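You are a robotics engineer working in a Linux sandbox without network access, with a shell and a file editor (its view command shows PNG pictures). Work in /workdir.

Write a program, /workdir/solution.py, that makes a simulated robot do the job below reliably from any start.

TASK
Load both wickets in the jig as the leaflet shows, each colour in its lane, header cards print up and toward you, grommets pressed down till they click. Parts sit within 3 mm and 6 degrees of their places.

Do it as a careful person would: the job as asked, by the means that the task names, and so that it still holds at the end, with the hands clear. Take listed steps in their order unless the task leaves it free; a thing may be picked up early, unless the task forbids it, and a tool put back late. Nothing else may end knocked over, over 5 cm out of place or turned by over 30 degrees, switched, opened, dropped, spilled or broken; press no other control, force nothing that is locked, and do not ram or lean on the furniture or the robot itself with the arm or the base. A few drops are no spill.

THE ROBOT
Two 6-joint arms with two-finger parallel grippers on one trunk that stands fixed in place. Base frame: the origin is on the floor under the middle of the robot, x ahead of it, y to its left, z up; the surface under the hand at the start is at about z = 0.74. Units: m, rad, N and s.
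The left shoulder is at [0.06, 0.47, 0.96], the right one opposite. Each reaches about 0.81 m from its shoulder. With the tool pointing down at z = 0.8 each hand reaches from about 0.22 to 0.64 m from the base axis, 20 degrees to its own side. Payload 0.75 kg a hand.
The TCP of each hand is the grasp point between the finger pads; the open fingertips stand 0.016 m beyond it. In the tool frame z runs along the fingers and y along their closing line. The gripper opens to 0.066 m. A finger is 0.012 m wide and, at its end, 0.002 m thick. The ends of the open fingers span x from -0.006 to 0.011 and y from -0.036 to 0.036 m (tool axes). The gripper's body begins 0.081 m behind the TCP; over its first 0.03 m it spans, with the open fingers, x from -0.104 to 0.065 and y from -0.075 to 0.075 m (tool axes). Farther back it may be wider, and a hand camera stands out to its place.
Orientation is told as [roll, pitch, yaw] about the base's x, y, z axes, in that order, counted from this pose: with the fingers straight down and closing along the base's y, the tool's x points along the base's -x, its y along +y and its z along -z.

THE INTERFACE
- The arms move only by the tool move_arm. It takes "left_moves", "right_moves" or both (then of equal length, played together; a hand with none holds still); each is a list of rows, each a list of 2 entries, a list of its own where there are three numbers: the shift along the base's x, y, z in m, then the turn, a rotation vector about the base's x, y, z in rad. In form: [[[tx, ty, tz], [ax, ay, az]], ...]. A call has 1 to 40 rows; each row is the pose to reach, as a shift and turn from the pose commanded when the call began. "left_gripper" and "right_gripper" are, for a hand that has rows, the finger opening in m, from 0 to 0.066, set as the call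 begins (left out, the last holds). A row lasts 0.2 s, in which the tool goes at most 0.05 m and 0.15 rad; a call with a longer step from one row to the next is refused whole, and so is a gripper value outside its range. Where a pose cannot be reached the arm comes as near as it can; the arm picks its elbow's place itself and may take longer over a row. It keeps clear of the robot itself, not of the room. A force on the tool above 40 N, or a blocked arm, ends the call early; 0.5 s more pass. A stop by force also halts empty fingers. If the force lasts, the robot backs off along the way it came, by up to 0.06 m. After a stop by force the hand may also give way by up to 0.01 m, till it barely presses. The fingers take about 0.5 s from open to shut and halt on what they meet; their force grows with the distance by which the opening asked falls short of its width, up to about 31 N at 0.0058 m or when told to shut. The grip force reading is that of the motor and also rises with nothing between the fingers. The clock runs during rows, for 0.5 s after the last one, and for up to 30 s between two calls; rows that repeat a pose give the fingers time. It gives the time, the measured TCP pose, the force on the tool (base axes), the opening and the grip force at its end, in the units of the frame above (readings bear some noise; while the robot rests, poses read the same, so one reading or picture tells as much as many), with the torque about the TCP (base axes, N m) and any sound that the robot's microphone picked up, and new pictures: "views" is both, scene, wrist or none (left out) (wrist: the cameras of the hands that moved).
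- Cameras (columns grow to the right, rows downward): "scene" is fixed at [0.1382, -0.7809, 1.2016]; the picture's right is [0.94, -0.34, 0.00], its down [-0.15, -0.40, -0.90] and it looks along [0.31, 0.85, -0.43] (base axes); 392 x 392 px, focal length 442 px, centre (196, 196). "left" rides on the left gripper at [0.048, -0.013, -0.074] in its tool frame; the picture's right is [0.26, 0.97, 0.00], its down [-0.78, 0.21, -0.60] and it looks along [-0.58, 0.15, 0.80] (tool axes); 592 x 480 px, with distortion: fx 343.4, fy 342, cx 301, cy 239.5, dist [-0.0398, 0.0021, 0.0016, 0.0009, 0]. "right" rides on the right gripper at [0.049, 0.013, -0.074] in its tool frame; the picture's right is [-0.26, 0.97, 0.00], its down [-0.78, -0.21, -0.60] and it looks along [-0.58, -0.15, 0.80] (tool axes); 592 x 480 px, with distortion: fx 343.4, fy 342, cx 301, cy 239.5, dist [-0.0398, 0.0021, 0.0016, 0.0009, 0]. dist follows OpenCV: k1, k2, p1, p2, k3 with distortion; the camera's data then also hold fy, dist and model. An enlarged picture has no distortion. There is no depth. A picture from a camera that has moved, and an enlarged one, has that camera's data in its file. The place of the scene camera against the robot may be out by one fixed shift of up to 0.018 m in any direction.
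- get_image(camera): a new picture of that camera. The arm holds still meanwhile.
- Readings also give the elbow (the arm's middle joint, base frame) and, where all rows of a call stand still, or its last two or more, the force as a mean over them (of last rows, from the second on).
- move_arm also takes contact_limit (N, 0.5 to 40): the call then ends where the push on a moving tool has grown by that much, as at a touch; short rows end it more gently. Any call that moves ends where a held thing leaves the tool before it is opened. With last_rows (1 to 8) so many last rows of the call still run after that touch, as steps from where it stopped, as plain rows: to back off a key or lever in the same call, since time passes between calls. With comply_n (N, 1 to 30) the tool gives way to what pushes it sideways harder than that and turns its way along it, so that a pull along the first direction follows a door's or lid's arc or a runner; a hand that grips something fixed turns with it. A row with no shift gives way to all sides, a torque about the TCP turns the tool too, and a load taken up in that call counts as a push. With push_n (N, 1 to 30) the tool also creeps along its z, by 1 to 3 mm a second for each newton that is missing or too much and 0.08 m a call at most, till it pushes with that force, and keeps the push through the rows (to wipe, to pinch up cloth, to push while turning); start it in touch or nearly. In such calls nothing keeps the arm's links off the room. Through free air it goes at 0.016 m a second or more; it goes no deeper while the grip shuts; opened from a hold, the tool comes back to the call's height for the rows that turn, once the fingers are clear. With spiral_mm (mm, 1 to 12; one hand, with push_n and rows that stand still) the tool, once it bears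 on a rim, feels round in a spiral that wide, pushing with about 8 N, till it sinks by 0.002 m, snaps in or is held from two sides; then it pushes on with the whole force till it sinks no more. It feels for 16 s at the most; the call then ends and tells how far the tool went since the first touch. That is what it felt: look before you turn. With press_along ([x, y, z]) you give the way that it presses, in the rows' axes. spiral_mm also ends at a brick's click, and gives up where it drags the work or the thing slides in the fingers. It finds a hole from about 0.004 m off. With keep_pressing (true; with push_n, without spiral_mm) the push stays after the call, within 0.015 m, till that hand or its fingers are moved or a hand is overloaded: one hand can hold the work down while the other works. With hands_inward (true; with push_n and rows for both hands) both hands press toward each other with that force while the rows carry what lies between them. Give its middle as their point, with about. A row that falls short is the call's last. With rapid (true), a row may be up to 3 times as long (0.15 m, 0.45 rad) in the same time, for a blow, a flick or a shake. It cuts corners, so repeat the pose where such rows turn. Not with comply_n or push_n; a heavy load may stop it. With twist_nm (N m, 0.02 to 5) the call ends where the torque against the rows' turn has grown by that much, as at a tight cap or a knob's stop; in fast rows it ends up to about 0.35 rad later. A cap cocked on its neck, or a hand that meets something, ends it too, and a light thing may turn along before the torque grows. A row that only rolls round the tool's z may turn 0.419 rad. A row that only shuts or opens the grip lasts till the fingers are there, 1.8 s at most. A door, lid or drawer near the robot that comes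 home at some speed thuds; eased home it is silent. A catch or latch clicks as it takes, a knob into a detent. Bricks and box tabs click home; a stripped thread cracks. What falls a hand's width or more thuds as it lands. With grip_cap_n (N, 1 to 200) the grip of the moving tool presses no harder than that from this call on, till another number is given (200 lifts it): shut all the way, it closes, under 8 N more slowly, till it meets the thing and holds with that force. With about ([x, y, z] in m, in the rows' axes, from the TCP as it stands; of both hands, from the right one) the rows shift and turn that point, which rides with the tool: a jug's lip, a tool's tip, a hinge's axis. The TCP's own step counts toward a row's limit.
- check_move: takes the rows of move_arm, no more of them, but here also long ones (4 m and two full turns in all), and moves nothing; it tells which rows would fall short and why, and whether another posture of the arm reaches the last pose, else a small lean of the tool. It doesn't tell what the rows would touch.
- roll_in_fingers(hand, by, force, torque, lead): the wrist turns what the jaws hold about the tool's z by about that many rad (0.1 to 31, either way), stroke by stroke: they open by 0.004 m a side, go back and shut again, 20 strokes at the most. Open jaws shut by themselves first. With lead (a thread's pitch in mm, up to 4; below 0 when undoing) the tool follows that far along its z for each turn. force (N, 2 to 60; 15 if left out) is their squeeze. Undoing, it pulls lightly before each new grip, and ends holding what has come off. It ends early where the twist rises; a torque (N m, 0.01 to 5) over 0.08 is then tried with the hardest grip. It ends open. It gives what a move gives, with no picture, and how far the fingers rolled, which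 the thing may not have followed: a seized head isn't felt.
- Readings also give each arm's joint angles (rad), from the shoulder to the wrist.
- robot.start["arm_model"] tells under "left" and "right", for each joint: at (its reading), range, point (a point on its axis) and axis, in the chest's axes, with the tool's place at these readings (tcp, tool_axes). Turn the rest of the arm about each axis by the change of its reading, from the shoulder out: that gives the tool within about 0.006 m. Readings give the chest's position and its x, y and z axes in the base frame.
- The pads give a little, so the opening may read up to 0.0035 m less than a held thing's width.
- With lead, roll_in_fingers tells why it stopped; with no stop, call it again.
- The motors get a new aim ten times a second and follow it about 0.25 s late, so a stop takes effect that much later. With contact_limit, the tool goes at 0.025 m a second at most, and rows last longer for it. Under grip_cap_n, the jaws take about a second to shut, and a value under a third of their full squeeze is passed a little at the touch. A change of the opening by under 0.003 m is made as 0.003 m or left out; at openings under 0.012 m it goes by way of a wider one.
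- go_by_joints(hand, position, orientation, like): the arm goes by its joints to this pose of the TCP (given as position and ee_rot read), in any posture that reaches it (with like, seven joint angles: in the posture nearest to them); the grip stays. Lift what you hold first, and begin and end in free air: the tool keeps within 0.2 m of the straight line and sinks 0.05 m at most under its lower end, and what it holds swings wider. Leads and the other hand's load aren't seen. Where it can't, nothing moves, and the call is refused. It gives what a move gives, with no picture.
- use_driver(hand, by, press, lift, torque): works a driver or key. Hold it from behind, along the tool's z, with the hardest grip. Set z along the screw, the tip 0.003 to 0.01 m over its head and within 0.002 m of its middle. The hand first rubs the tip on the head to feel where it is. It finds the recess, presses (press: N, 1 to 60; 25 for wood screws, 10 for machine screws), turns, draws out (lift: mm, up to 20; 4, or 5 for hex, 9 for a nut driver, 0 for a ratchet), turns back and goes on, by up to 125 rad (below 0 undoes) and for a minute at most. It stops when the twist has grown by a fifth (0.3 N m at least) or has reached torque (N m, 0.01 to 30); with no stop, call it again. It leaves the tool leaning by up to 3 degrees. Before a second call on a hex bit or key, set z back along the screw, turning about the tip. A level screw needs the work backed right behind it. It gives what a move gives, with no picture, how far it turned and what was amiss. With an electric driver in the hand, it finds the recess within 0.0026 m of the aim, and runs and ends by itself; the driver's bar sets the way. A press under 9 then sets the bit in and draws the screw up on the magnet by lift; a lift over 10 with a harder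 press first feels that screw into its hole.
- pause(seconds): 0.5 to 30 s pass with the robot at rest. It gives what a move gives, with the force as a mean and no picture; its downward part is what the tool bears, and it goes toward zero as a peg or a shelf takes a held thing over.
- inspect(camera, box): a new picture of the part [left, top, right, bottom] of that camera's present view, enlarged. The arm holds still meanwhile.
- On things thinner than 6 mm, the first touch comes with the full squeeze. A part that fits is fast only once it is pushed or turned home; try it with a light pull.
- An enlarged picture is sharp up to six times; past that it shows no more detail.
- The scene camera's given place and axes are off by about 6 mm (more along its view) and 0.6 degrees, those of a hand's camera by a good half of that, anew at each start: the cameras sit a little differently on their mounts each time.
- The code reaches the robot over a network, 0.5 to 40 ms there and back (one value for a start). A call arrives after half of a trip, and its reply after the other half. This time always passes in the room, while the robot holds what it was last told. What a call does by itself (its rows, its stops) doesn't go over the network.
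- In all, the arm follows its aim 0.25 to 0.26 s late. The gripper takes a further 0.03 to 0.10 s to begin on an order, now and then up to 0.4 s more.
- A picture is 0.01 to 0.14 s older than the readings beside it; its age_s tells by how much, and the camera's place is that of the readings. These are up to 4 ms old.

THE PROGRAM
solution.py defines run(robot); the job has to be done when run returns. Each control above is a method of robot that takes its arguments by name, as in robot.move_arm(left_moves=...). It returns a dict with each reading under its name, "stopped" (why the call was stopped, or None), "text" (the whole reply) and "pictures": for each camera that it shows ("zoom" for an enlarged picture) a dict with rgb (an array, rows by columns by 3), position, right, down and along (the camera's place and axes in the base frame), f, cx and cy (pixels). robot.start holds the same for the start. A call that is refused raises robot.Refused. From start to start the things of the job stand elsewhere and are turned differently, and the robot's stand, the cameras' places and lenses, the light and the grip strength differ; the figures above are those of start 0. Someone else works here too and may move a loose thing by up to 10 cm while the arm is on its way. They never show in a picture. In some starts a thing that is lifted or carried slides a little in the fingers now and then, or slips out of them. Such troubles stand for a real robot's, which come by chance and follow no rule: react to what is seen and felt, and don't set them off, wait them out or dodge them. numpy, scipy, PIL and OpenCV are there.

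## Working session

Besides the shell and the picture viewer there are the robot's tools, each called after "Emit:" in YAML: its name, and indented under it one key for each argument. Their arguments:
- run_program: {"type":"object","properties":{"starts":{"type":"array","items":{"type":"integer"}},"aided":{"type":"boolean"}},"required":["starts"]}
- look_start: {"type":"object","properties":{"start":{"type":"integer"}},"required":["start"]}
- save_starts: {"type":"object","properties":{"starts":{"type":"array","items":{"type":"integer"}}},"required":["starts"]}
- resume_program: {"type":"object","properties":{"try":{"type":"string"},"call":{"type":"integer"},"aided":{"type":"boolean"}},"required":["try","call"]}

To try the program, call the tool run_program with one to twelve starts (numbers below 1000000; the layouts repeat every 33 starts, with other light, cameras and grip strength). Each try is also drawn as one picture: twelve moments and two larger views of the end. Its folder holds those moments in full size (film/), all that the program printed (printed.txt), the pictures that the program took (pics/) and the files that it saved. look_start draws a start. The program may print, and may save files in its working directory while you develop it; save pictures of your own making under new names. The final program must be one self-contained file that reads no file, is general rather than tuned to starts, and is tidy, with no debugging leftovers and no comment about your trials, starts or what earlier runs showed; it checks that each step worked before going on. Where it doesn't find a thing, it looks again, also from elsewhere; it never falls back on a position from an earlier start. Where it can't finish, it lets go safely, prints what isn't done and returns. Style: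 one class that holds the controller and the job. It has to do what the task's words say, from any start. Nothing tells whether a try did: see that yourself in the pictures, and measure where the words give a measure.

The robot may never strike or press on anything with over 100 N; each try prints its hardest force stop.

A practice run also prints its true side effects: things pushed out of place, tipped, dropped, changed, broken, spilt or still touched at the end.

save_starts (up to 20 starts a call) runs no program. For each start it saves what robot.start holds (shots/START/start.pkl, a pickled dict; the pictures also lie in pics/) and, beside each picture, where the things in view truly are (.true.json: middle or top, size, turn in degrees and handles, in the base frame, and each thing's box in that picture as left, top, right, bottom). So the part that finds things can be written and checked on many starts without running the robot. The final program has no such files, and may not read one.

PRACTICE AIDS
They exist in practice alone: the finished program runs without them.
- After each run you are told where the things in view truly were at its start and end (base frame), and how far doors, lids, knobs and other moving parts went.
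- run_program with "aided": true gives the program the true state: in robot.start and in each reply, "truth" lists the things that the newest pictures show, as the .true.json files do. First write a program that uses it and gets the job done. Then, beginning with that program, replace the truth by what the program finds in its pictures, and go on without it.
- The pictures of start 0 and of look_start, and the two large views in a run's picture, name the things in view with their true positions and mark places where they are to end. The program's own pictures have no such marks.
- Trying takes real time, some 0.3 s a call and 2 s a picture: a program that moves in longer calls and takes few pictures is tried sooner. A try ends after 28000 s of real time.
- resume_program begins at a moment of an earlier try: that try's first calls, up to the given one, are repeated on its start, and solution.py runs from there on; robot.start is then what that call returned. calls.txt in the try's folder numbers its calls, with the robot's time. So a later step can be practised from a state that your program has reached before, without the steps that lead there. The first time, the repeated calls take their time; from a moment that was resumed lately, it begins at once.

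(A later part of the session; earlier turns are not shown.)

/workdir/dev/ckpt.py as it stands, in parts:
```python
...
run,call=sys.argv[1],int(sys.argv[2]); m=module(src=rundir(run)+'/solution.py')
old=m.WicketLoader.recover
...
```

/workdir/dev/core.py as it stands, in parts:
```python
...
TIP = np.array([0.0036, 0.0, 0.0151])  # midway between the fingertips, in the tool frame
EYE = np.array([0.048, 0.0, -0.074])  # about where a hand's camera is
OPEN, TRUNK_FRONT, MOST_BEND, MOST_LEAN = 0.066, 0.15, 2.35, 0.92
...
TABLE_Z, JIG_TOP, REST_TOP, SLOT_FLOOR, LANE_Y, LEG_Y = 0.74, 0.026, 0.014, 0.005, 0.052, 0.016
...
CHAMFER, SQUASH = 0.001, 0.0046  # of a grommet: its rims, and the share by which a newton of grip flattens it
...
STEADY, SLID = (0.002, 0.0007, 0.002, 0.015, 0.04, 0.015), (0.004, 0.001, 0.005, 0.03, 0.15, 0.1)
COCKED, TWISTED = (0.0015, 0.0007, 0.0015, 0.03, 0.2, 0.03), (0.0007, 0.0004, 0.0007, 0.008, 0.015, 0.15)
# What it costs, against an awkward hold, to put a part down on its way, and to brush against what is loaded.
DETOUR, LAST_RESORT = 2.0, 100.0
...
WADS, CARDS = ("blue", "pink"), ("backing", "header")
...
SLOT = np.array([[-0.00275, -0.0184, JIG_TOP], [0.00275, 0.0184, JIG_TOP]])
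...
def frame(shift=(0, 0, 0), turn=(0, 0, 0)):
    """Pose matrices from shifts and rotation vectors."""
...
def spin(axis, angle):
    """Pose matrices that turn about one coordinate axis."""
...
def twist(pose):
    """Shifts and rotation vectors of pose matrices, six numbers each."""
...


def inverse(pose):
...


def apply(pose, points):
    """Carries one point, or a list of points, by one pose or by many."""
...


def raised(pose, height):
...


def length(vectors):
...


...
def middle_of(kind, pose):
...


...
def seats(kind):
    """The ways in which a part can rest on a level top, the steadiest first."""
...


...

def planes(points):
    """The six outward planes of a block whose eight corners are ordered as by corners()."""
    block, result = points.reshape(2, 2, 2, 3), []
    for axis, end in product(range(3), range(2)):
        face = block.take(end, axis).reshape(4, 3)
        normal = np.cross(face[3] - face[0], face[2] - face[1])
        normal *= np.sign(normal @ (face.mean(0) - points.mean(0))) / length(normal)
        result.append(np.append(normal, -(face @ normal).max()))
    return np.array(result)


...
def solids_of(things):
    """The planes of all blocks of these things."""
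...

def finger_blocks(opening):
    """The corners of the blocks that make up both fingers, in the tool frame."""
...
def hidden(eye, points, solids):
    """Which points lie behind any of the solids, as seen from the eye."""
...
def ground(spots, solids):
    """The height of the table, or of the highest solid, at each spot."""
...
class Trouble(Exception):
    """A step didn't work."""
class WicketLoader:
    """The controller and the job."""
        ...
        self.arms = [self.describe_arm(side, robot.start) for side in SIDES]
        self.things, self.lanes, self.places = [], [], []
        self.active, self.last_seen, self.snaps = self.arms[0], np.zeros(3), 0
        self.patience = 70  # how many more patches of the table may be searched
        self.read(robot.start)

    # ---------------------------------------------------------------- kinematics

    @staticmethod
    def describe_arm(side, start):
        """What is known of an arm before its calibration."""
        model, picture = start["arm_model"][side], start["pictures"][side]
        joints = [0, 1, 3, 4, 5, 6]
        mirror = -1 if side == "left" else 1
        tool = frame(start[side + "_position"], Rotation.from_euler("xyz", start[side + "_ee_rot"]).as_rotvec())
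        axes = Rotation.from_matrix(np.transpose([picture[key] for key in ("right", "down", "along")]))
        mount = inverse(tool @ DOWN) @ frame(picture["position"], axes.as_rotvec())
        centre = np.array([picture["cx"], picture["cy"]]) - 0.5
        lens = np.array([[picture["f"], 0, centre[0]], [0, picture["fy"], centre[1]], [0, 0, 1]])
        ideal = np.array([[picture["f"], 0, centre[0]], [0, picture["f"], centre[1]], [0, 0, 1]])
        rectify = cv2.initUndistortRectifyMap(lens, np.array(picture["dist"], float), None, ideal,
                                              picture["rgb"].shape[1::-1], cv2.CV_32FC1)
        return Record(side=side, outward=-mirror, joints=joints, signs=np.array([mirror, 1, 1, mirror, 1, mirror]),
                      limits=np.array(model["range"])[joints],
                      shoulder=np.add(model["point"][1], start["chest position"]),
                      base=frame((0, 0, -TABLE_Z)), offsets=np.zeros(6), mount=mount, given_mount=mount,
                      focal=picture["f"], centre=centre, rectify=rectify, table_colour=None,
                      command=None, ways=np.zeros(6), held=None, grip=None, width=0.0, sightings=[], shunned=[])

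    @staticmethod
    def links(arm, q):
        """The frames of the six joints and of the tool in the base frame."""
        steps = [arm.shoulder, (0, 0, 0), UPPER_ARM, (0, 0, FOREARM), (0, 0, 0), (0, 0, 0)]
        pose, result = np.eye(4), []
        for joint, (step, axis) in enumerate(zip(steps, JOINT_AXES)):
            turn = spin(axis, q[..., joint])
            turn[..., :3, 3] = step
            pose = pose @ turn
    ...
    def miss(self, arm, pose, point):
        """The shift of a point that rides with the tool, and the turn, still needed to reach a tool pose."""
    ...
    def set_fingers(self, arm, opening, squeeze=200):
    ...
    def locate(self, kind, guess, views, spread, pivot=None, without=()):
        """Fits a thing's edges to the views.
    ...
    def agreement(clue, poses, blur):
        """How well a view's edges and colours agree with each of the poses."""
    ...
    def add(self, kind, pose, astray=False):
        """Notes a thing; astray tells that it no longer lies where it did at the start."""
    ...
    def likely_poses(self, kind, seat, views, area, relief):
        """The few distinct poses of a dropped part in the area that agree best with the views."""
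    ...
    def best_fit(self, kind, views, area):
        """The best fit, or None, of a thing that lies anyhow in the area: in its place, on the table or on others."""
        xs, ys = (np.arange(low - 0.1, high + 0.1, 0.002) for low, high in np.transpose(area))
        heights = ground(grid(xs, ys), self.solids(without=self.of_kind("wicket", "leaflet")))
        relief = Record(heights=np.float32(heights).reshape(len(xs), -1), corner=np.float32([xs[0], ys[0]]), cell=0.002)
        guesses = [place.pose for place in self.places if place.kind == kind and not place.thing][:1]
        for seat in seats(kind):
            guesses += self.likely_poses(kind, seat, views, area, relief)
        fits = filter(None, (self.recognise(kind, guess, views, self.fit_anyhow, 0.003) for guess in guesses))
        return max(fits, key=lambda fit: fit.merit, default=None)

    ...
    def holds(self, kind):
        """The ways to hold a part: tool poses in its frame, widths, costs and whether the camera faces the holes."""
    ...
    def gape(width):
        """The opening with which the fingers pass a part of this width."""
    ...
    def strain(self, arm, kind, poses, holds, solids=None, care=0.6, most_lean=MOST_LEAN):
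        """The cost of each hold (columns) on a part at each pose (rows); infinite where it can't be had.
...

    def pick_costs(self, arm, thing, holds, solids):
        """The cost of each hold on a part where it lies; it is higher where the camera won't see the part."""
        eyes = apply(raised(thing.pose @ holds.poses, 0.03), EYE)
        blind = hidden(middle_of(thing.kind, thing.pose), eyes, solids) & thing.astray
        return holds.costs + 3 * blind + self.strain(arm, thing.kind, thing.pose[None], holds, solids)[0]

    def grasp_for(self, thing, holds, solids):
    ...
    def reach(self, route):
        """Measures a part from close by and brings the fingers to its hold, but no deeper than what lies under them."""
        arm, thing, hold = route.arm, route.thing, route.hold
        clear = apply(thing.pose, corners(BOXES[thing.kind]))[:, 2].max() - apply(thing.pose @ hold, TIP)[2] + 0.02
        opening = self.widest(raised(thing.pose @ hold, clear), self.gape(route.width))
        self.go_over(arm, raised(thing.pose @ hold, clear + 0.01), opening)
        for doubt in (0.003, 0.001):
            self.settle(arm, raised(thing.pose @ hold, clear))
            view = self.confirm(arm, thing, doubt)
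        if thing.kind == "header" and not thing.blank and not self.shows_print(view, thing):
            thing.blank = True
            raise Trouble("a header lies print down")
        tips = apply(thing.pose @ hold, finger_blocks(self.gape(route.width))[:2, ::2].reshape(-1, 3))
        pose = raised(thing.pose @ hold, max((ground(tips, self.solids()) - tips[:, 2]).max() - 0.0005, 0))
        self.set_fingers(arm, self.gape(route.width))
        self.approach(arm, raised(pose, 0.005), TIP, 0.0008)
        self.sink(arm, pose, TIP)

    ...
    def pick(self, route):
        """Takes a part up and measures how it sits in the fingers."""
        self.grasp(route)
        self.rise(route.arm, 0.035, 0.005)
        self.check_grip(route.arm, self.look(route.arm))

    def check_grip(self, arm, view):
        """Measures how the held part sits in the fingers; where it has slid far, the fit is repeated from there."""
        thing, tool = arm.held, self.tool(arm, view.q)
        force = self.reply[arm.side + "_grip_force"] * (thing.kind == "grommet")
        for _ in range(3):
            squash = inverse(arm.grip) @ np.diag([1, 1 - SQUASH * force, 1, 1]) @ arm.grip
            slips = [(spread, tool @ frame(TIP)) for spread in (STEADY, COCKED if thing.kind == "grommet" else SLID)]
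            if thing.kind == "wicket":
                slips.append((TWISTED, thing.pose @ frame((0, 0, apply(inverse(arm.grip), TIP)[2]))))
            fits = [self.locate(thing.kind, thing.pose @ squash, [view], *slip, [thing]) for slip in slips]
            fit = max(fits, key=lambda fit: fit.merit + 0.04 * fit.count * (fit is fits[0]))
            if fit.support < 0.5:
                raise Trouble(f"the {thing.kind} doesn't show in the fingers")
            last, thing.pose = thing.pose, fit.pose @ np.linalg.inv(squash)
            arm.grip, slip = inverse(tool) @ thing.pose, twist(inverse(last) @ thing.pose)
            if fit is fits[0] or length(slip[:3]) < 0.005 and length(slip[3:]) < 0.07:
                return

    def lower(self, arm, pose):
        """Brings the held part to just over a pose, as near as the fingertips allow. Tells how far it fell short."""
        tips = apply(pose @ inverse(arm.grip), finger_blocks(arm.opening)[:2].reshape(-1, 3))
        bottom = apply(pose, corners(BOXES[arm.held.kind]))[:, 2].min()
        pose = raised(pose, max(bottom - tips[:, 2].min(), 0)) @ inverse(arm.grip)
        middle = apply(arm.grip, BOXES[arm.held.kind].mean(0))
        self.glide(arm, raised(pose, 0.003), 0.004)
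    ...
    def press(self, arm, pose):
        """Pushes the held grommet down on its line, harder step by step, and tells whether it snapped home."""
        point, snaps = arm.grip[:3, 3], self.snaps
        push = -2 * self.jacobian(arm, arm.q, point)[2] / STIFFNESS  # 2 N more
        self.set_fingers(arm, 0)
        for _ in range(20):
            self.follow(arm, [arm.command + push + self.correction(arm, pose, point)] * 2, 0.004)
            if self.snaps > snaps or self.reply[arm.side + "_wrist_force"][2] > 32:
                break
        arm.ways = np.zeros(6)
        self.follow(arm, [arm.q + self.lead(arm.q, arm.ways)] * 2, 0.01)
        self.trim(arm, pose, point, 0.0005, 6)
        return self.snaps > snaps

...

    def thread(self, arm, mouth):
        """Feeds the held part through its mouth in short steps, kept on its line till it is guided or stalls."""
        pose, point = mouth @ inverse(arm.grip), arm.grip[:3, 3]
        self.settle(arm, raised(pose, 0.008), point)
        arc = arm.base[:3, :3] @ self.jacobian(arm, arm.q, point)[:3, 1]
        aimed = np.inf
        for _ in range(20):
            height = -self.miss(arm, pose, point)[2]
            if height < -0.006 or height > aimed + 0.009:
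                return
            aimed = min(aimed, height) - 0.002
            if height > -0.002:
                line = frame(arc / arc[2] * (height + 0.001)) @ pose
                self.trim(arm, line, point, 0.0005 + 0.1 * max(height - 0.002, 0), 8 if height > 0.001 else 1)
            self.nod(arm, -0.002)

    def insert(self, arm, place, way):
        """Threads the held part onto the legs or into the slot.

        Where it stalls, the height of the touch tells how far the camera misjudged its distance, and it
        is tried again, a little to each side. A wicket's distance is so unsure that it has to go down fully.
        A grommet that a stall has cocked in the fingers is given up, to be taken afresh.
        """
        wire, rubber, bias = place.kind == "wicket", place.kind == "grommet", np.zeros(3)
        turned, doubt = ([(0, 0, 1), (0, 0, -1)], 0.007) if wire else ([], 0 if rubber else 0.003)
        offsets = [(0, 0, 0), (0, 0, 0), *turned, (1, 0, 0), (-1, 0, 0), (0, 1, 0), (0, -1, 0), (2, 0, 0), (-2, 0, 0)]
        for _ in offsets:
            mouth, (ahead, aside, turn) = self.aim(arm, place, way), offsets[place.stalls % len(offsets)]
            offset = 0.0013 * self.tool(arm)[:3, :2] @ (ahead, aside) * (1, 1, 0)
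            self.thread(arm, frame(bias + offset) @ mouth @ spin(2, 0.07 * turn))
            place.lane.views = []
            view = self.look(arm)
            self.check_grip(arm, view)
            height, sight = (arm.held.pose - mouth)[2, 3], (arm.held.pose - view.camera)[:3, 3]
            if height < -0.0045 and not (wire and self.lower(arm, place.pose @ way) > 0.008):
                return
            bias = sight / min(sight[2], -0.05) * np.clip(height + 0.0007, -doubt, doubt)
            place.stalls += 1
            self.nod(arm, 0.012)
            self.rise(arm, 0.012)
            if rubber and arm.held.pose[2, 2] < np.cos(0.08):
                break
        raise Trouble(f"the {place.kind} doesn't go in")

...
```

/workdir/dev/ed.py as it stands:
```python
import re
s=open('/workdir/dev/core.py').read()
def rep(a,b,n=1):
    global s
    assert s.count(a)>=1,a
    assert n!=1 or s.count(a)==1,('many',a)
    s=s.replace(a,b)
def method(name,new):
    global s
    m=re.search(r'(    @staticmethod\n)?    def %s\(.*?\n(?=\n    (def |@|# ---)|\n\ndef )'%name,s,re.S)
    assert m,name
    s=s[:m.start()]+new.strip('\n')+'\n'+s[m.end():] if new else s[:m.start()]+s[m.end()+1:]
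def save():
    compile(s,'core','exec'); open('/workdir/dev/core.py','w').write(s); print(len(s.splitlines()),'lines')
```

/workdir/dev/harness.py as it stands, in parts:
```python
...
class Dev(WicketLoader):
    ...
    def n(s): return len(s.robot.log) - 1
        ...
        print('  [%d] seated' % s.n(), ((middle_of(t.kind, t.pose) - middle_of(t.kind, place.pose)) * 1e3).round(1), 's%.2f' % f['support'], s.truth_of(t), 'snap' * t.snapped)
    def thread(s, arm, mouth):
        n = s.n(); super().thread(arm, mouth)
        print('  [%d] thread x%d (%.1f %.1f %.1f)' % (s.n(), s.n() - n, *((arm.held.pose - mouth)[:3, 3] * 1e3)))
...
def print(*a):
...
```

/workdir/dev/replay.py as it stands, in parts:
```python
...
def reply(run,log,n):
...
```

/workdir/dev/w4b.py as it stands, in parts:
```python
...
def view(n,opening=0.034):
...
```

View /workdir/dev/t.png

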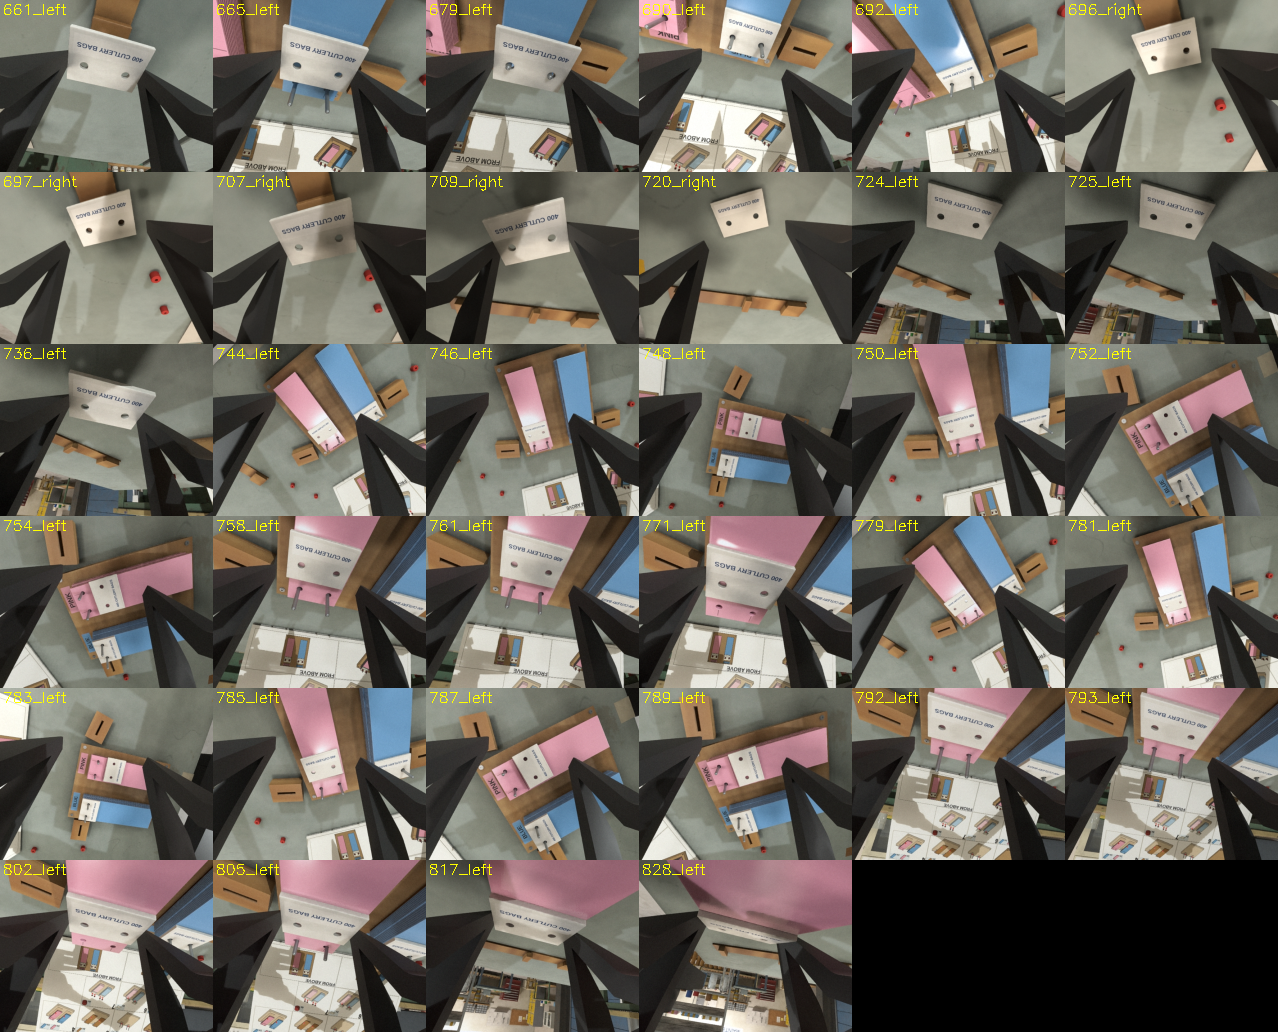

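```bash
cd /workdir && cat > /tmp/ed3.py <<'E'
import sys; sys.path.insert(0,'/workdir/dev')
from ed import *
rep('''COCKED, TWISTED = (0.0015, 0.0007, 0.0015, 0.03, 0.2, 0.03), (0.0007, 0.0004, 0.0007, 0.008, 0.015, 0.15)
''','''COCKED, TWISTED = (0.0015, 0.0007, 0.0015, 0.03, 0.2, 0.03), (0.0005, 0.0005, 0.0002, 0.012, 0.025, 0.12)
''')
method('check_grip','''    def check_grip(self, arm, view):
        """Measures how the held part sits in the fingers; where it has slid far, the fit is repeated from there.

        The least slip is believed unless a greater one fits clearly better, since distances show poorly.
        """
        thing, tool = arm.held, self.tool(arm, view.q)
        wire, rubber = thing.kind == "wicket", thing.kind == "grommet"
        force = self.reply[arm.side + "_grip_force"] * rubber
        for _ in range(3):
            squash = inverse(arm.grip) @ np.diag([1, 1 - SQUASH * force, 1, 1]) @ arm.grip
            slips = [(spread, tool @ frame(TIP)) for spread in (STEADY, COCKED if rubber else SLID)]
            if wire:  # held by one leg, it most likely twists about that
                pinch = thing.pose @ frame((0, 0, apply(inverse(arm.grip), TIP)[2]))
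                slips.insert(0 if arm.width < LEG_Y else 2, (TWISTED, pinch))
            fits = [self.locate(thing.kind, thing.pose @ squash, [view], *slip, [thing]) for slip in slips]
            scores = [(fit.support - 0.5) * min(fit.count / max(fits[0].count, 1), 1) for fit in fits]
            fit = fits[0] if scores[0] + (0.06 if wire else 0.02) > max(scores) else fits[np.argmax(scores)]
            if fit.support < 0.5:
                raise Trouble(f"the {thing.kind} doesn't show in the fingers")
            last, thing.pose = thing.pose, fit.pose @ np.linalg.inv(squash)
            arm.grip, slip = inverse(tool) @ thing.pose, twist(inverse(last) @ thing.pose)
            if fit is fits[0] or length(slip[:3]) < 0.005 and length(slip[3:]) < 0.07:
                return
''')
rep('''    def thread(self, arm, mouth):
        """Feeds the held part through its mouth in short steps, kept on its line till it is guided or stalls."""
''','''    def thread(self, arm, mouth, depth):
        """Feeds the held part so deep through its mouth in short steps, on its line till it is guided or stalls."""
''')
rep('''        for _ in range(20):
            height = -self.miss(arm, pose, point)[2]
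            if height < -0.006 or height > aimed + 0.009:
''','''        for _ in range(24):
            height = -self.miss(arm, pose, point)[2]
            if height < -depth or height > aimed + 0.009:
''')
rep('''        turned, doubt = ([(0, 0, 1), (0, 0, -1)], 0.007) if wire else ([], 0 if rubber else 0.003)
''','''        depth, doubt = (0.011, 0.007) if wire else (0.006, 0 if rubber else 0.003)
        turned = [(0, 0, 1), (0, 0, -1)] if wire else []
''')
rep('''            self.thread(arm, frame(bias + offset) @ mouth @ spin(2, 0.07 * turn))
''','''            self.thread(arm, frame(bias + offset) @ mouth @ spin(2, 0.07 * turn), depth + max(bias[2], 0))
''')
rep('''            if height < -0.0045 and not (wire and self.lower(arm, place.pose @ way) > 0.008):
''','''            if height < min(bias[2], 0) - 0.75 * depth and not (wire and self.lower(arm, place.pose @ way) > 0.008):
''')
# wedged wicket
rep('''def planes(points):
''','''def wedged(pose):
    """The poses in which a wicket can stick on one corner between the ends of its slot, from its upright pose."""
    tilts = np.radians(np.r_[-75:-14:3, 15:76:3])
    corner = np.outer(np.sign(tilts), (0, -SLOT[1, 1], 0))
    return raised(pose, JIG_TOP - SLOT_FLOOR) @ frame(np.einsum("nij,nj->ni", spin(0, 2 * tilts)[:, :3, :3], corner),
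                                                      np.outer(tilts, (1, 0, 0))) @ frame(-corner)


def planes(points):
''')
rep('''        for seat in seats(kind):
            guesses += self.likely_poses(kind, seat, views, area, relief)
''','''        if kind == "wicket" and guesses:
            poses, clues = wedged(guesses[0]), [self.clues(view, kind, guesses[0], solids_of([])) for view in views]
            guesses.append(poses[sum(self.agreement(clue, poses, 3) for clue in clues).argmax()])
        for seat in seats(kind):
            guesses += self.likely_poses(kind, seat, views, area, relief)
''')
# pinching what lies under a card
rep('''    def pick_costs(self, arm, thing, holds, solids):
        """The cost of each hold on a part where it lies; it is higher where the camera won't see the part."""
        eyes = apply(raised(thing.pose @ holds.poses, 0.03), EYE)
        blind = hidden(middle_of(thing.kind, thing.pose), eyes, solids) & thing.astray
        return holds.costs + 3 * blind + self.strain(arm, thing.kind, thing.pose[None], holds, solids)[0]
''','''    @staticmethod
    def standoff(poses, openings, solids):
        """How far the tool must rise from each pose till its fingertips, so far apart, clear what is under them."""
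        tips = finger_blocks(0)[:2, ::2] + np.multiply.outer(openings, [[(0, 0.5, 0)], [(0, -0.5, 0)]])
        tips = apply(poses, tips.reshape(-1, 8, 3))
        return (ground(tips, solids) - tips[..., 2]).max(-1)

    def overreach(self, thing, holds, widths):
        """How far each hold must be raised lest the fingers shut on a thing under a card as well; mostly zero."""
        poses, solids = thing.pose @ holds, self.solids(without=[thing])
        wide, narrow = (self.standoff(poses, widths + play, solids) + 0.0015 for play in (0.01, -0.003))
        return np.where((narrow > np.maximum(wide + 0.002, 0)) & (widths > 0) & (thing.kind in CARDS), narrow, 0)

    def pick_costs(self, arm, thing, holds, solids):
        """The cost of each hold on a part where it lies; a stray one may be hidden from the camera or on a stack."""
        costs = holds.costs + self.strain(arm, thing.kind, thing.pose[None], holds, solids)[0]
        if thing.astray:
            eyes = apply(raised(thing.pose @ holds.poses, 0.03), EYE)
            costs += 3 * hidden(middle_of(thing.kind, thing.pose), eyes, solids)
            costs += 8 * (self.overreach(thing, holds.poses, holds.widths) > 0)
        return costs
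''')
rep('''        tips = apply(thing.pose @ hold, finger_blocks(self.gape(route.width))[:2, ::2].reshape(-1, 3))
        pose = raised(thing.pose @ hold, max((ground(tips, self.solids()) - tips[:, 2]).max() - 0.0005, 0))
''','''        standoff = self.standoff(thing.pose @ hold, self.gape(route.width), self.solids())[0] - 0.0005
        pose = raised(thing.pose @ hold, max(standoff, self.overreach(thing, hold, route.width)[0]))
''')
save()
E
python /tmp/ed3.py && awk 'length>120' dev/core.py
sed -i 's/def thread(s, arm, mouth):/def thread(s, arm, mouth, depth):/; s/super().thread(arm, mouth)/super().thread(arm, mouth, depth)/' dev/harness.py
python - <<'E'
import sys; sys.path.insert(0,'/workdir/dev')
from core import *
P=wedged(frame((0,-0.052,SLOT_FLOOR)))
for p in P[[0,20,21,34,41]]: print(np.degrees(twist(p)[3]).round(),(middle_of('wicket',p)*1e3).round(1))
j=WicketLoader.__new__(WicketLoader); j.things=[]
j.add('jig',np.eye(4)); w=j.add('pink',frame((0,0.052,0.044))); h=j.add('header',frame((-0.032,0.052,0.058)),True)
H=j.holds('header'); o=j.overreach(h,H.poses,H.widths); print([(w,np.round(o[H.widths==w]*1e3,1)[::5]) for w in (0.056,0.042)], j.overreach(h,H.poses[10],H.widths[10]), j.standoff(h.pose@H.poses[10],0.066,j.solids()))
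E
cat dev/ckpt.py dev/e9.py dev/e10.py; cat dev/build.py
```

```text
1932 lines
-75.0 [  0.  -33.1  45.2]
-15.0 [  0.  -43.2  61.2]
15.0 [  0.  -60.8  61.2]
54.0 [  0.  -68.7  47.5]
75.0 [  0.  -70.9  45.2]
[(0.056, array([3.4, 3.5, 3.5, 3.5, 3.4, 3.4, 3.5, 3.5, 3.4])), (0.042, array([0., 0., 0., 0., 0., 0., 0., 0., 0.]))] [0.0035] [-0.03]
import sys,io,contextlib,base64,zlib,copy; sys.path.insert(0,'/workdir/dev')
from replay import *
run,call=sys.argv[1],int(sys.argv[2]); m=module(src=rundir(run)+'/solution.py')
old=m.WicketLoader.recover
def recover(s):
    if s.n()>=call:
        d={k:v for k,v in s.__dict__.items() if k not in ('robot','fits','reply','get_ready','fetch_grommet','fill','recover','follow','extra','failures')}
        if 'start0' not in d:
            st=s.robot.start; d['start0']=dict(st,pictures={k:dict(p,rgb=np.zeros(p['rgb'].shape,'u1')) for k,p in st['pictures'].items()})
        for a in s.arms: a.rectify=None; a.sightings=[]
        for l in s.lanes: l.views=[]
        open(f'/workdir/dev/state_{run}_{s.n()}.txt','w').write(base64.b64encode(zlib.compress(pickle.dumps(d))).decode())
        sys.stderr.write(f'checkpoint {run}_{s.n()}\n'); raise End
    old(s)
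m.WicketLoader.recover=recover
with contextlib.redirect_stdout(io.StringIO()):
    try: m.run(Fake(run))
    except End as e: sys.stderr.write(str(e))
VERBOSE = ()
class Enough(BaseException): pass
def experiment(job):
    job.verbose = False; old = job.recover; job.patience = 40; first = sum(bool(p.thing) for p in job.places)
    def recover():
        if sum('SHOVE' in x or x.startswith('Trouble') for x in LINES) > 9 or job.places[LAST].thing: raise Enough
        old()
    job.recover = recover
    with suppress(Enough): job.run()
    job.robot.get_image(camera='scene')
VERBOSE = ('wicket','grommet')
def experiment(job):
    job.verbose = False
    job.run()
    job.robot.get_image(camera='scene')
import sys
s=open('/workdir/dev/core.py').read()
if len(sys.argv)>1: s+=open('/workdir/dev/harness.py').read()+open(f'/workdir/dev/{sys.argv[1]}.py').read()
if len(sys.argv)>2: s+='\nSTATE=%r\n'%[open(f'/workdir/dev/state_{a}.txt').read() for a in sys.argv[2:]]
if len(sys.argv)>2: import os; s+='LAST=%s\n'%os.environ.get('LAST',-1)
compile(s,'solution.py','exec'); open('/workdir/solution.py','w').write(s); print('built',len(s.splitlines()),'lines')
```

```bash
cd /workdir && cat > dev/e13.py <<'E'
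VERBOSE = ()
class Enough(BaseException): pass
def experiment(job):
    job.verbose = False; old = job.recover; job.patience = 30; check = job.check_grip; todo = {3, 6, 8, 9}
    def recover():
        if sum('SHOVE' in x or x.startswith('Trouble') for x in LINES) > 14 or job.places[9].thing: raise Enough
        old()
    def check_grip(arm, view):
        check(arm, view)
        if sys._getframe(1).f_code.co_name == 'aim' and job.at in todo:
            todo.remove(job.at); print('  [%d] DROP' % job.n(), arm.held.kind)
            job.set_fingers(arm, min(arm.opening + 0.012, OPEN)); job.set_fingers(arm, 0); raise Trouble('dropped')
    job.recover = recover; job.check_grip = check_grip
    with suppress(Enough): job.run()
    job.robot.get_image(camera='scene')
E
timeout 560 python dev/ckpt.py 060_start134 200
```

```text
checkpoint 060_start134_216
```

```bash
cd /workdir && LAST=1 python dev/build.py e9 060_start134_216
```

```text
built 2092 lines
```

Emit:
resume_program:
  try: "060_start134"
  call: 216
  aided: true

```text
start 134: the program ran to its end; ended at 504 s after 109 calls; force stops 0; side effects: none; picture: runs/061_start134/film.png
truly, at the start (base frame, m): wire wicket middle [0.487, 0.237, 0.786], turned -90.0 degrees; backing card middle [0.342, 0.458, 0.756], turned -87.0 degrees; blue bag wad middle [0.585, 0.117, 0.747], turned 178.0 degrees; blue bag wad middle [0.282, 0.279, 0.747], turned -68.0 degrees; header card middle [0.494, 0.467, 0.756], turned -87.0 degrees; wire wicket middle [0.493, -0.043, 0.786], turned -104.0 degrees; backing card middle [0.323, -0.245, 0.756], turned -81.0 degrees; pink bag wad middle [0.343, -0.061, 0.747], turned -81.0 degrees; pink bag wad middle [0.328, -0.15, 0.747], turned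 -91.0 degrees; header card middle [0.473, -0.221, 0.756], turned -81.0 degrees; rubber grommet middle [0.609, 0.344, 0.746], turned 58.0 degrees; rubber grommet middle [0.658, -0.13, 0.746], turned -102.0 degrees; rubber grommet middle [0.565, -0.159, 0.746], turned 129.0 degrees; card rest middle [0.37, -0.237, 0.747], turned -81.0 degrees; wire holder middle [0.487, 0.237, 0.753], turned -90.0 degrees; wire holder middle [0.493, -0.043, 0.753], turned -104.0 degrees
truly, at the end (base frame, m): wire wicket middle [0.48, 0.152, 0.786], turned -91.0 degrees; backing card middle [0.342, 0.458, 0.756], turned -87.0 degrees; blue bag wad middle [0.585, 0.117, 0.747], turned 178.0 degrees; blue bag wad middle [0.282, 0.279, 0.747], turned -68.0 degrees; header card middle [0.494, 0.467, 0.756], turned -87.0 degrees; wire wicket middle [0.48, 0.048, 0.786], turned 90.0 degrees; backing card middle [0.323, -0.245, 0.756], turned -81.0 degrees; pink bag wad middle [0.343, -0.061, 0.747], turned -81.0 degrees; pink bag wad middle [0.328, -0.15, 0.747], turned -91.0 degrees; rubber grommet middle [0.609, 0.344, 0.746], turned 58.0 degrees; rubber grommet middle [0.464, 0.317, 0.746], turned -11.0 degrees; rubber grommet middle [0.658, -0.13, 0.746], turned -102.0 degrees; wire holder middle [0.493, -0.043, 0.753], turned -104.0 degrees; wire holder middle [0.487, 0.237, 0.753], turned -90.0 degrees; card rest middle [0.37, -0.237, 0.747], turned -81.0 degrees; card rest middle [0.389, 0.461, 0.747], turned -87.0 degrees
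real 77 s []
```

```bash
cd /workdir && grep -v "^  \[.*\] #" runs/061_start134/dev.txt | cut -c1-150 | head -40
```

```text
  [12] best_fit wicket 6s #2 0.52 0.88 0.75 0.58 0.50 0.53 0.61 -> 0.88
  [19] best_fit wicket 3s #9 0.62 0.90 0.55 0.57 0.58 0.56 -> 0.90
  [19] FOUND wicket [ -0. -69.  46.] y-1 t53 true[-1.  0.  1.] y2 t54
[19] PICK wick r c6.4 y-120 l20 at(-0,15,68)
  [63] thread x16 (-0.9 1.4 -3.8)
  [89] thread x19 (-0.3 -1.1 -10.7)
  [108] seated [ 0.4 -0.   0. ] s0.95 true[-0.  0. -0.] y180 t0 
```

```bash
cd /workdir && python dev/build.py e13
```

```text
built 2094 lines
```

Emit:
run_program:
  starts: [167,153,143,160,149]
  aided: true

```text
start 167: the program ran to its end; ended at 1261 s after 816 calls; force stops 0; side effects: none; picture: runs/062_start167/film.png
truly, at the start (base frame, m): wire wicket middle [0.487, 0.237, 0.786], turned -90.0 degrees; backing card middle [0.342, 0.458, 0.756], turned -87.0 degrees; blue bag wad middle [0.585, 0.117, 0.747], turned 178.0 degrees; blue bag wad middle [0.282, 0.279, 0.747], turned -68.0 degrees; header card middle [0.494, 0.467, 0.756], turned -87.0 degrees; wire wicket middle [0.493, -0.043, 0.786], turned -104.0 degrees; backing card middle [0.323, -0.245, 0.756], turned -81.0 degrees; pink bag wad middle [0.343, -0.061, 0.747], turned -81.0 degrees; pink bag wad middle [0.328, -0.15, 0.747], turned -91.0 degrees; header card middle [0.473, -0.221, 0.756], turned -81.0 degrees; rubber grommet middle [0.609, 0.344, 0.746], turned 58.0 degrees; rubber grommet middle [0.464, 0.317, 0.746], turned -11.0 degrees; rubber grommet middle [0.658, -0.13, 0.746], turned -102.0 degrees; rubber grommet middle [0.565, -0.159, 0.746], turned 129.0 degrees; wire holder middle [0.487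, 0.237, 0.753], turned -90.0 degrees; card rest middle [0.37, -0.237, 0.747], turned -81.0 degrees
truly, at the end (base frame, m): wire wicket middle [0.48, 0.152, 0.786], turned -90.0 degrees; backing card middle [0.402, 0.153, 0.768], turned -90.0 degrees; blue bag wad middle [0.403, 0.152, 0.791], turned -90.0 degrees; blue bag wad middle [0.402, 0.152, 0.777], turned -90.0 degrees; header card middle [0.474, 0.152, 0.8], turned -90.0 degrees; wire wicket middle [0.48, 0.048, 0.786], turned -91.0 degrees; backing card middle [0.402, 0.048, 0.768], turned -90.0 degrees; pink bag wad middle [0.403, 0.047, 0.777], turned -90.0 degrees; pink bag wad middle [0.403, 0.049, 0.791], turned -90.0 degrees; header card middle [0.475, 0.049, 0.8], turned -90.0 degrees; rubber grommet middle [0.658, -0.13, 0.746], turned -102.0 degrees; rubber grommet middle [0.565, -0.159, 0.746], turned 129.0 degrees; wire holder middle [0.491, -0.046, 0.753], turned -104.0 degrees; wire holder middle [0.485, 0.237, 0.753], turned -90.0 degrees; leaflet middle [0.752, 0.153, 0.873], turned -88.0 degrees; card rest middle [0.369, -0.238, 0.747], turned -81.0 degrees
real 656 s ['Trouble: dropped', 'Trouble: dropped', 'Trouble: dropped', 'Trouble: dropped']

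start 153: the program ran to its end; ended at 1485 s after 940 calls; force stops 0; side effects: none; picture: runs/062_start153/film.png
truly, at the start (base frame, m): wire wicket middle [0.555, 0.306, 0.786], turned -106.0 degrees; backing card middle [0.354, 0.54, 0.756], turned -99.0 degrees; blue bag wad middle [0.393, 0.301, 0.747], turned -101.0 degrees; blue bag wad middle [0.346, 0.411, 0.747], turned -96.0 degrees; header card middle [0.504, 0.517, 0.756], turned -99.0 degrees; wire wicket middle [0.574, -0.059, 0.786], turned -88.0 degrees; backing card middle [0.481, -0.206, 0.756], turned -83.0 degrees; pink bag wad middle [0.403, 0.014, 0.747], turned -96.0 degrees; pink bag wad middle [0.425, -0.089, 0.747], turned -104.0 degrees; header card middle [0.632, -0.188, 0.756], turned -83.0 degrees; rubber grommet middle [0.572, 0.386, 0.746], turned -24.0 degrees; rubber grommet middle [0.609, 0.411, 0.746], turned -35.0 degrees; rubber grommet middle [0.586, 0.211, 0.746], turned 85.0 degrees; rubber grommet middle [0.431, -0.291, 0.746], turned 151.0 degrees; wire holder middle [0.555, 0.306, 0.753], turned -106.0 degrees; wire holder middle [0.574, -0.059, 0.753], turned -88.0 degrees
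truly, at the end (base frame, m): wire wicket middle [0.53, 0.202, 0.786], turned -90.0 degrees; backing card middle [0.453, 0.202, 0.768], turned -90.0 degrees; blue bag wad middle [0.453, 0.203, 0.777], turned -90.0 degrees; blue bag wad middle [0.453, 0.201, 0.791], turned -90.0 degrees; header card middle [0.524, 0.201, 0.8], turned -90.0 degrees; wire wicket middle [0.53, 0.098, 0.786], turned -90.0 degrees; backing card middle [0.452, 0.098, 0.768], turned -90.0 degrees; pink bag wad middle [0.453, 0.098, 0.791], turned -90.0 degrees; pink bag wad middle [0.452, 0.099, 0.777], turned -90.0 degrees; header card middle [0.524, 0.098, 0.8], turned -90.0 degrees; rubber grommet middle [0.586, 0.211, 0.746], turned 85.0 degrees; wire holder middle [0.553, 0.306, 0.753], turned -106.0 degrees; wire holder middle [0.575, -0.06, 0.753], turned -88.0 degrees; leaflet middle [0.743, 0.162, 0.873], turned -93.0 degrees; card rest middle [0.528, -0.201, 0.747], turned -83.0 degrees; card rest middle [0.4, 0.533, 0.747], turned -99.0 degrees
real 747 s ['Trouble: the right arm stays off its aim', 'Trouble: dropped', 'Trouble: dropped', 'Trouble: dropped', 'Trouble: dropped']

start 143: the program ran to its end; ended at 1385 s after 867 calls; force stops 0; side effects: none; picture: runs/062_start143/film.png
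truly, at the start (base frame, m): wire wicket middle [0.59, 0.179, 0.786], turned -78.0 degrees; backing card middle [0.449, 0.428, 0.756], turned -81.0 degrees; blue bag wad middle [0.337, 0.224, 0.747], turned 96.0 degrees; blue bag wad middle [0.332, 0.319, 0.747], turned -89.0 degrees; header card middle [0.599, 0.453, 0.756], turned -81.0 degrees; wire wicket middle [0.597, -0.051, 0.786], turned -106.0 degrees; backing card middle [0.348, -0.295, 0.756], turned -90.0 degrees; pink bag wad middle [0.363, -0.129, 0.747], turned -92.0 degrees; pink bag wad middle [0.374, -0.217, 0.747], turned -90.0 degrees; header card middle [0.5, -0.295, 0.756], turned -90.0 degrees; rubber grommet middle [0.551, 0.293, 0.746], turned 46.0 degrees; rubber grommet middle [0.621, 0.027, 0.746], turned 169.0 degrees; rubber grommet middle [0.482, -0.357, 0.746], turned -115.0 degrees; rubber grommet middle [0.339, -0.35, 0.746], turned 31.0 degrees; card rest middle [0.395, -0.295, 0.747], turned -90.0 degrees; wire holder middle [0.597, -0.051, 0.753], turned -106.0 degrees
truly, at the end (base frame, m): wire wicket middle [0.48, 0.102, 0.786], turned -90.0 degrees; backing card middle [0.403, 0.102, 0.768], turned -90.0 degrees; blue bag wad middle [0.403, 0.1, 0.791], turned -89.0 degrees; blue bag wad middle [0.403, 0.102, 0.777], turned -90.0 degrees; header card middle [0.475, 0.102, 0.8], turned -90.0 degrees; wire wicket middle [0.48, -0.002, 0.786], turned -90.0 degrees; backing card middle [0.403, -0.002, 0.768], turned -90.0 degrees; pink bag wad middle [0.403, -0.002, 0.777], turned -90.0 degrees; pink bag wad middle [0.402, -0.002, 0.791], turned -90.0 degrees; header card middle [0.474, -0.001, 0.8], turned -90.0 degrees; rubber grommet middle [0.621, 0.027, 0.746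], turned 169.0 degrees; rubber grommet middle [0.482, -0.357, 0.746], turned -115.0 degrees; rubber grommet middle [0.339, -0.35, 0.746], turned 31.0 degrees; wire holder middle [0.596, -0.051, 0.753], turned -107.0 degrees; wire holder middle [0.591, 0.179, 0.753], turned -78.0 degrees; leaflet middle [0.748, 0.048, 0.873], turned -91.0 degrees
real 714 s ['Trouble: dropped', "Trouble: the blue isn't where it was", 'Trouble: dropped', 'Trouble: dropped', 'Trouble: dropped']

start 160: the program ran to its end; ended at 1329 s after 878 calls; force stops 0; side effects: none; picture: runs/062_start160/film.png
truly, at the start (base frame, m): wire wicket middle [0.562, 0.247, 0.786], turned -85.0 degrees; backing card middle [0.29, 0.453, 0.756], turned -88.0 degrees; blue bag wad middle [0.296, 0.255, 0.747], turned -85.0 degrees; blue bag wad middle [0.417, 0.37, 0.747], turned -90.0 degrees; header card middle [0.442, 0.458, 0.756], turned -88.0 degrees; wire wicket middle [0.547, -0.092, 0.786], turned -79.0 degrees; backing card middle [0.348, -0.245, 0.756], turned -90.0 degrees; pink bag wad middle [0.335, -0.061, 0.747], turned -94.0 degrees; pink bag wad middle [0.351, -0.167, 0.747], turned -94.0 degrees; header card middle [0.5, -0.245, 0.756], turned -90.0 degrees; rubber grommet middle [0.586, 0.01, 0.746], turned 95.0 degrees; rubber grommet middle [0.587, 0.393, 0.746], turned 123.0 degrees; rubber grommet middle [0.615, -0.25, 0.746], turned 167.0 degrees; card rest middle [0.395, -0.245, 0.747], turned -90.0 degrees; wire holder middle [0.547, -0.092, 0.753], turned -79.0 degrees
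truly, at the end (base frame, m): wire wicket middle [0.48, 0.152, 0.786], turned -90.0 degrees; blue bag wad middle [0.404, 0.151, 0.777], turned -90.0 degrees; blue bag wad middle [0.404, 0.151, 0.791], turned -90.0 degrees; header card middle [0.475, 0.152, 0.8], turned -90.0 degrees; wire wicket middle [0.48, 0.048, 0.786], turned -90.0 degrees; backing card middle [0.402, 0.048, 0.768], turned -90.0 degrees; pink bag wad middle [0.402, 0.048, 0.777], turned -90.0 degrees; pink bag wad middle [0.402, 0.048, 0.791], turned -90.0 degrees; header card middle [0.474, 0.048, 0.8], turned -90.0 degrees; rubber grommet middle [0.615, -0.25, 0.746], turned 167.0 degrees; wire holder middle [0.547, -0.093, 0.753], turned -78.0 degrees; wire holder middle [0.561, 0.248, 0.753], turned -85.0 degrees; card rest middle [0.395, -0.245, 0.747], turned -90.0 degrees; leaflet middle [0.743, 0.227, 0.873], turned -83.0 degrees; card rest middle [0.337, 0.454, 0.747], turned -88.0 degrees
real 691 s ['Trouble: dropped', 'Trouble: dropped', 'Trouble: dropped', 'Trouble: dropped']

start 149: the program ran to its end; ended at 1358 s after 850 calls; force stops 0; side effects: none; picture: runs/062_start149/film.png
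truly, at the start (base frame, m): wire wicket middle [0.536, 0.25, 0.786], turned -83.0 degrees; backing card middle [0.403, 0.479, 0.756], turned -96.0 degrees; blue bag wad middle [0.343, 0.281, 0.747], turned -93.0 degrees; blue bag wad middle [0.295, 0.368, 0.747], turned -94.0 degrees; header card middle [0.554, 0.462, 0.756], turned -96.0 degrees; wire wicket middle [0.561, -0.023, 0.786], turned -122.0 degrees; backing card middle [0.354, -0.244, 0.756], turned -87.0 degrees; pink bag wad middle [0.369, -0.062, 0.747], turned -90.0 degrees; pink bag wad middle [0.31, -0.142, 0.747], turned -94.0 degrees; header card middle [0.506, -0.235, 0.756], turned -87.0 degrees; rubber grommet middle [0.318, -0.361, 0.746], turned -103.0 degrees; rubber grommet middle [0.631, -0.098, 0.746], turned -146.0 degrees; card rest middle [0.401, -0.241, 0.747], turned -87.0 degrees; wire holder middle [0.536, 0.25, 0.753], turned -83.0 degrees; wire holder middle [0.561, -0.023, 0.753], turned -122.0 degrees
truly, at the end (base frame, m): wire wicket middle [0.479, 0.152, 0.786], turned -90.0 degrees; blue bag wad middle [0.402, 0.151, 0.777], turned -90.0 degrees; blue bag wad middle [0.401, 0.153, 0.791], turned -90.0 degrees; header card middle [0.474, 0.153, 0.8], turned -90.0 degrees; wire wicket middle [0.479, 0.048, 0.786], turned -90.0 degrees; pink bag wad middle [0.403, 0.048, 0.777], turned -90.0 degrees; pink bag wad middle [0.401, 0.048, 0.791], turned -90.0 degrees; header card middle [0.475, 0.048, 0.8], turned -90.0 degrees; rubber grommet middle [0.318, -0.361, 0.746], turned -103.0 degrees; rubber grommet middle [0.631, -0.098, 0.746], turned -146.0 degrees; wire holder middle [0.559, -0.024, 0.753], turned -122.0 degrees; wire holder middle [0.533, 0.252,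 0.753], turned -83.0 degrees; card rest middle [0.401, -0.241, 0.747], turned -87.0 degrees; leaflet middle [0.755, 0.188, 0.873], turned -89.0 degrees; card rest middle [0.45, 0.474, 0.747], turned -96.0 degrees
real 696 s ['Trouble: dropped', 'Trouble: dropped', 'Trouble: dropped', 'Trouble: dropped']
```

```bash
cd /workdir && for r in 167 153 143 160 149; do echo == $r; grep -v "^  \[.*\] #" runs/062_start$r/dev.txt | awk '/PICK back/{exit} {print}' | grep -v seated | cut -c1-70 | tr '\n' ';'; echo; grep -v "^  \[.*\] #" runs/062_start$r/dev.txt | grep "PICK head" | cut -c1-60 | tr '\n' ';'; echo; done; python dev/moved.py 062_start149 76 jig holder rest 2>&1 | head -20
```

```text
== 167
[75] PICK wick l c0.4 y-0 l10 at(0,0,68);  [128] thread x23 (-2.0 1.0 -12.3);[143] PICK wick r c3.3 y45 l25 at(1,-15,50);  [190] thread x28 (-2.2 -2.8 -13.9);
[586] PICK head l c0.4 y-0 l5 at(-1,0,-2);[623] PICK head l c7.4 y-90 l5 at(-5,0,-2) VIA(-102,188,0,36;[648] PICK head l c1.0 y-0 l-5 at(-1,0,-2);[700] PICK head r c4.7 y-0 l-0 at(-1,0,-2) VIA(-169,-193,0,-;[731] PICK head l c1.6 y-0 l20 at(-1,0,-0);[767] PICK head l c9.7 y-0 l10 at(-1,0,-1);
== 153
[76] PICK wick l c0.4 y-0 l10 at(0,0,68);  [112] thread x15 (-3.2 0.5 -11.2);[132] PICK wick r c7.9 y45 l40 at(1,-15,68);Trouble: the right arm stays off its aim;  [158] put_down (11.8 -450.5 0.0|0.0 -0.2 29.9);[172] PICK wick r c8.0 y45 l40 at(1,-15,50);  [215] thread x22 (-0.8 -0.8 -11.0);
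[685] PICK head l c0.7 y-0 l-0 at(-1,0,-2);[723] PICK head l c8.2 y90 l5 at(-5,0,-2) VIA(-94,213,0,-70);[752] PICK head l c1.4 y-0 l-5 at(-1,0,-2);[795] PICK head r c5.7 y-0 l25 at(-1,0,0) VIA(-234,-180,0,1);[829] PICK head l c1.6 y-0 l15 at(-1,0,-1);[868] PICK head l c8.5 y-90 l5 at(-5,0,-2) VIA(-87,204,0,52);[895] PICK head l c1.7 y-0 l10 at(-1,0,-1);
== 143
[96] PICK wick l c1.1 y-0 l15 at(1,0,50);  [147] thread x31 (-0.6 0.7 -11.6);[157] PICK wick r c3.8 y45 l30 at(1,-15,50);  [207] thread x28 (0.3 0.1 1.0);  [237] thread x24 (-2.6 -2.5 -14.1);
[639] PICK head l c0.6 y-0 l10 at(-1,0,-1);[678] PICK head l c8.0 y90 l5 at(-5,0,-2) VIA(-36,190,0,-95);[706] PICK head l c1.1 y-0 l-0 at(-1,0,-2);[781] PICK head r c2.3 y-0 l20 at(-1,0,-0);[817] PICK head l c10.6 y-0 l25 at(-1,0,0);
== 160
[74] PICK grom l c6.2 y-45 l35 at(0,0,7) VIA(-21,170,0,-32);  [92] put_down (-21.3 169.8 0.0|0.0 0.0 -31.7);[102] PICK wick l c0.5 y-0 l10 at(0,0,68);  [144] thread x21 (-2.9 0.8 -11.5);[160] PICK wick r c3.4 y45 l25 at(1,-15,50);  [205] thread x24 (0.3 -0.4 -11.2);
[609] PICK head l c0.5 y-0 l-0 at(-1,0,-2);[645] PICK head l c8.6 y-90 l5 at(-5,0,-2) VIA(-109,210,0,32;[675] PICK head l c1.2 y-0 l-5 at(-1,0,-2);[759] PICK head r c4.7 y-0 l-0 at(-1,0,-2) VIA(-189,-184,0,-;[790] PICK head l c1.5 y-0 l20 at(-1,0,-0);[831] PICK head l c9.9 y-0 l10 at(-1,0,-1);
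== 149
[76] PICK wick l c0.5 y-0 l10 at(0,0,68);  [121] thread x26 (-3.3 0.8 -11.6);[135] PICK wick r c4.2 y45 l30 at(1,-15,50);  [177] thread x21 (1.2 0.6 0.8);  [211] thread x28 (-0.7 -0.4 -11.1);
[571] PICK head l c0.6 y-0 l10 at(-1,0,-1);[606] PICK head l c7.5 y90 l5 at(-5,0,-2) VIA(-81,198,0,-71);[630] PICK head l c1.0 y-0 l-5 at(-1,0,-2);[702] PICK head r c4.8 y-0 l5 at(-1,0,-2) VIA(-190,-178,0,-5;[731] PICK head l c1.5 y-0 l15 at(-1,0,-1);[767] PICK head l c8.4 y-90 l5 at(-5,0,-2) VIA(-63,206,0,22);[796] PICK head l c1.8 y-0 l10 at(-1,0,-1);
92 wire holder [533. 252. 753.] yaw -83.0 tilt 0
153 wire holder [559. -24. 753.] yaw -122.0 tilt 0
```

```bash
cd /workdir && cat > /tmp/ed4.py <<'E'
import sys; sys.path.insert(0,'/workdir/dev')
from ed import *
rep('''    return raised(pose, JIG_TOP - SLOT_FLOOR) @ frame(np.einsum("nij,nj->ni", spin(0, 2 * tilts)[:, :3, :3], corner),
                                                      np.outer(tilts, (1, 0, 0))) @ frame(-corner)
''','''    sunk = (spin(0, 2 * tilts) @ frame(corner))[:, :3, 3]  # a square corner keeps to the half circle under the rims
    return raised(pose, JIG_TOP - SLOT_FLOOR) @ frame(sunk) @ spin(0, tilts) @ frame(-corner)
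''')
save()
E
python /tmp/ed4.py && awk 'length>120' dev/core.py; python - <<'E'
import sys; sys.path.insert(0,'/workdir/dev')
from core import *
p=wedged(frame((0,-0.052,SLOT_FLOOR)))[34]; print(np.degrees(twist(p)[3]).round(),(middle_of('wicket',p)*1e3).round(1))
E
python dev/build.py && cmp solution.py dev/core.py && cp solution.py dev/final_v3.py
```

```text
1932 lines
54.0 [  0.  -68.7  47.5]
built 1932 lines
```

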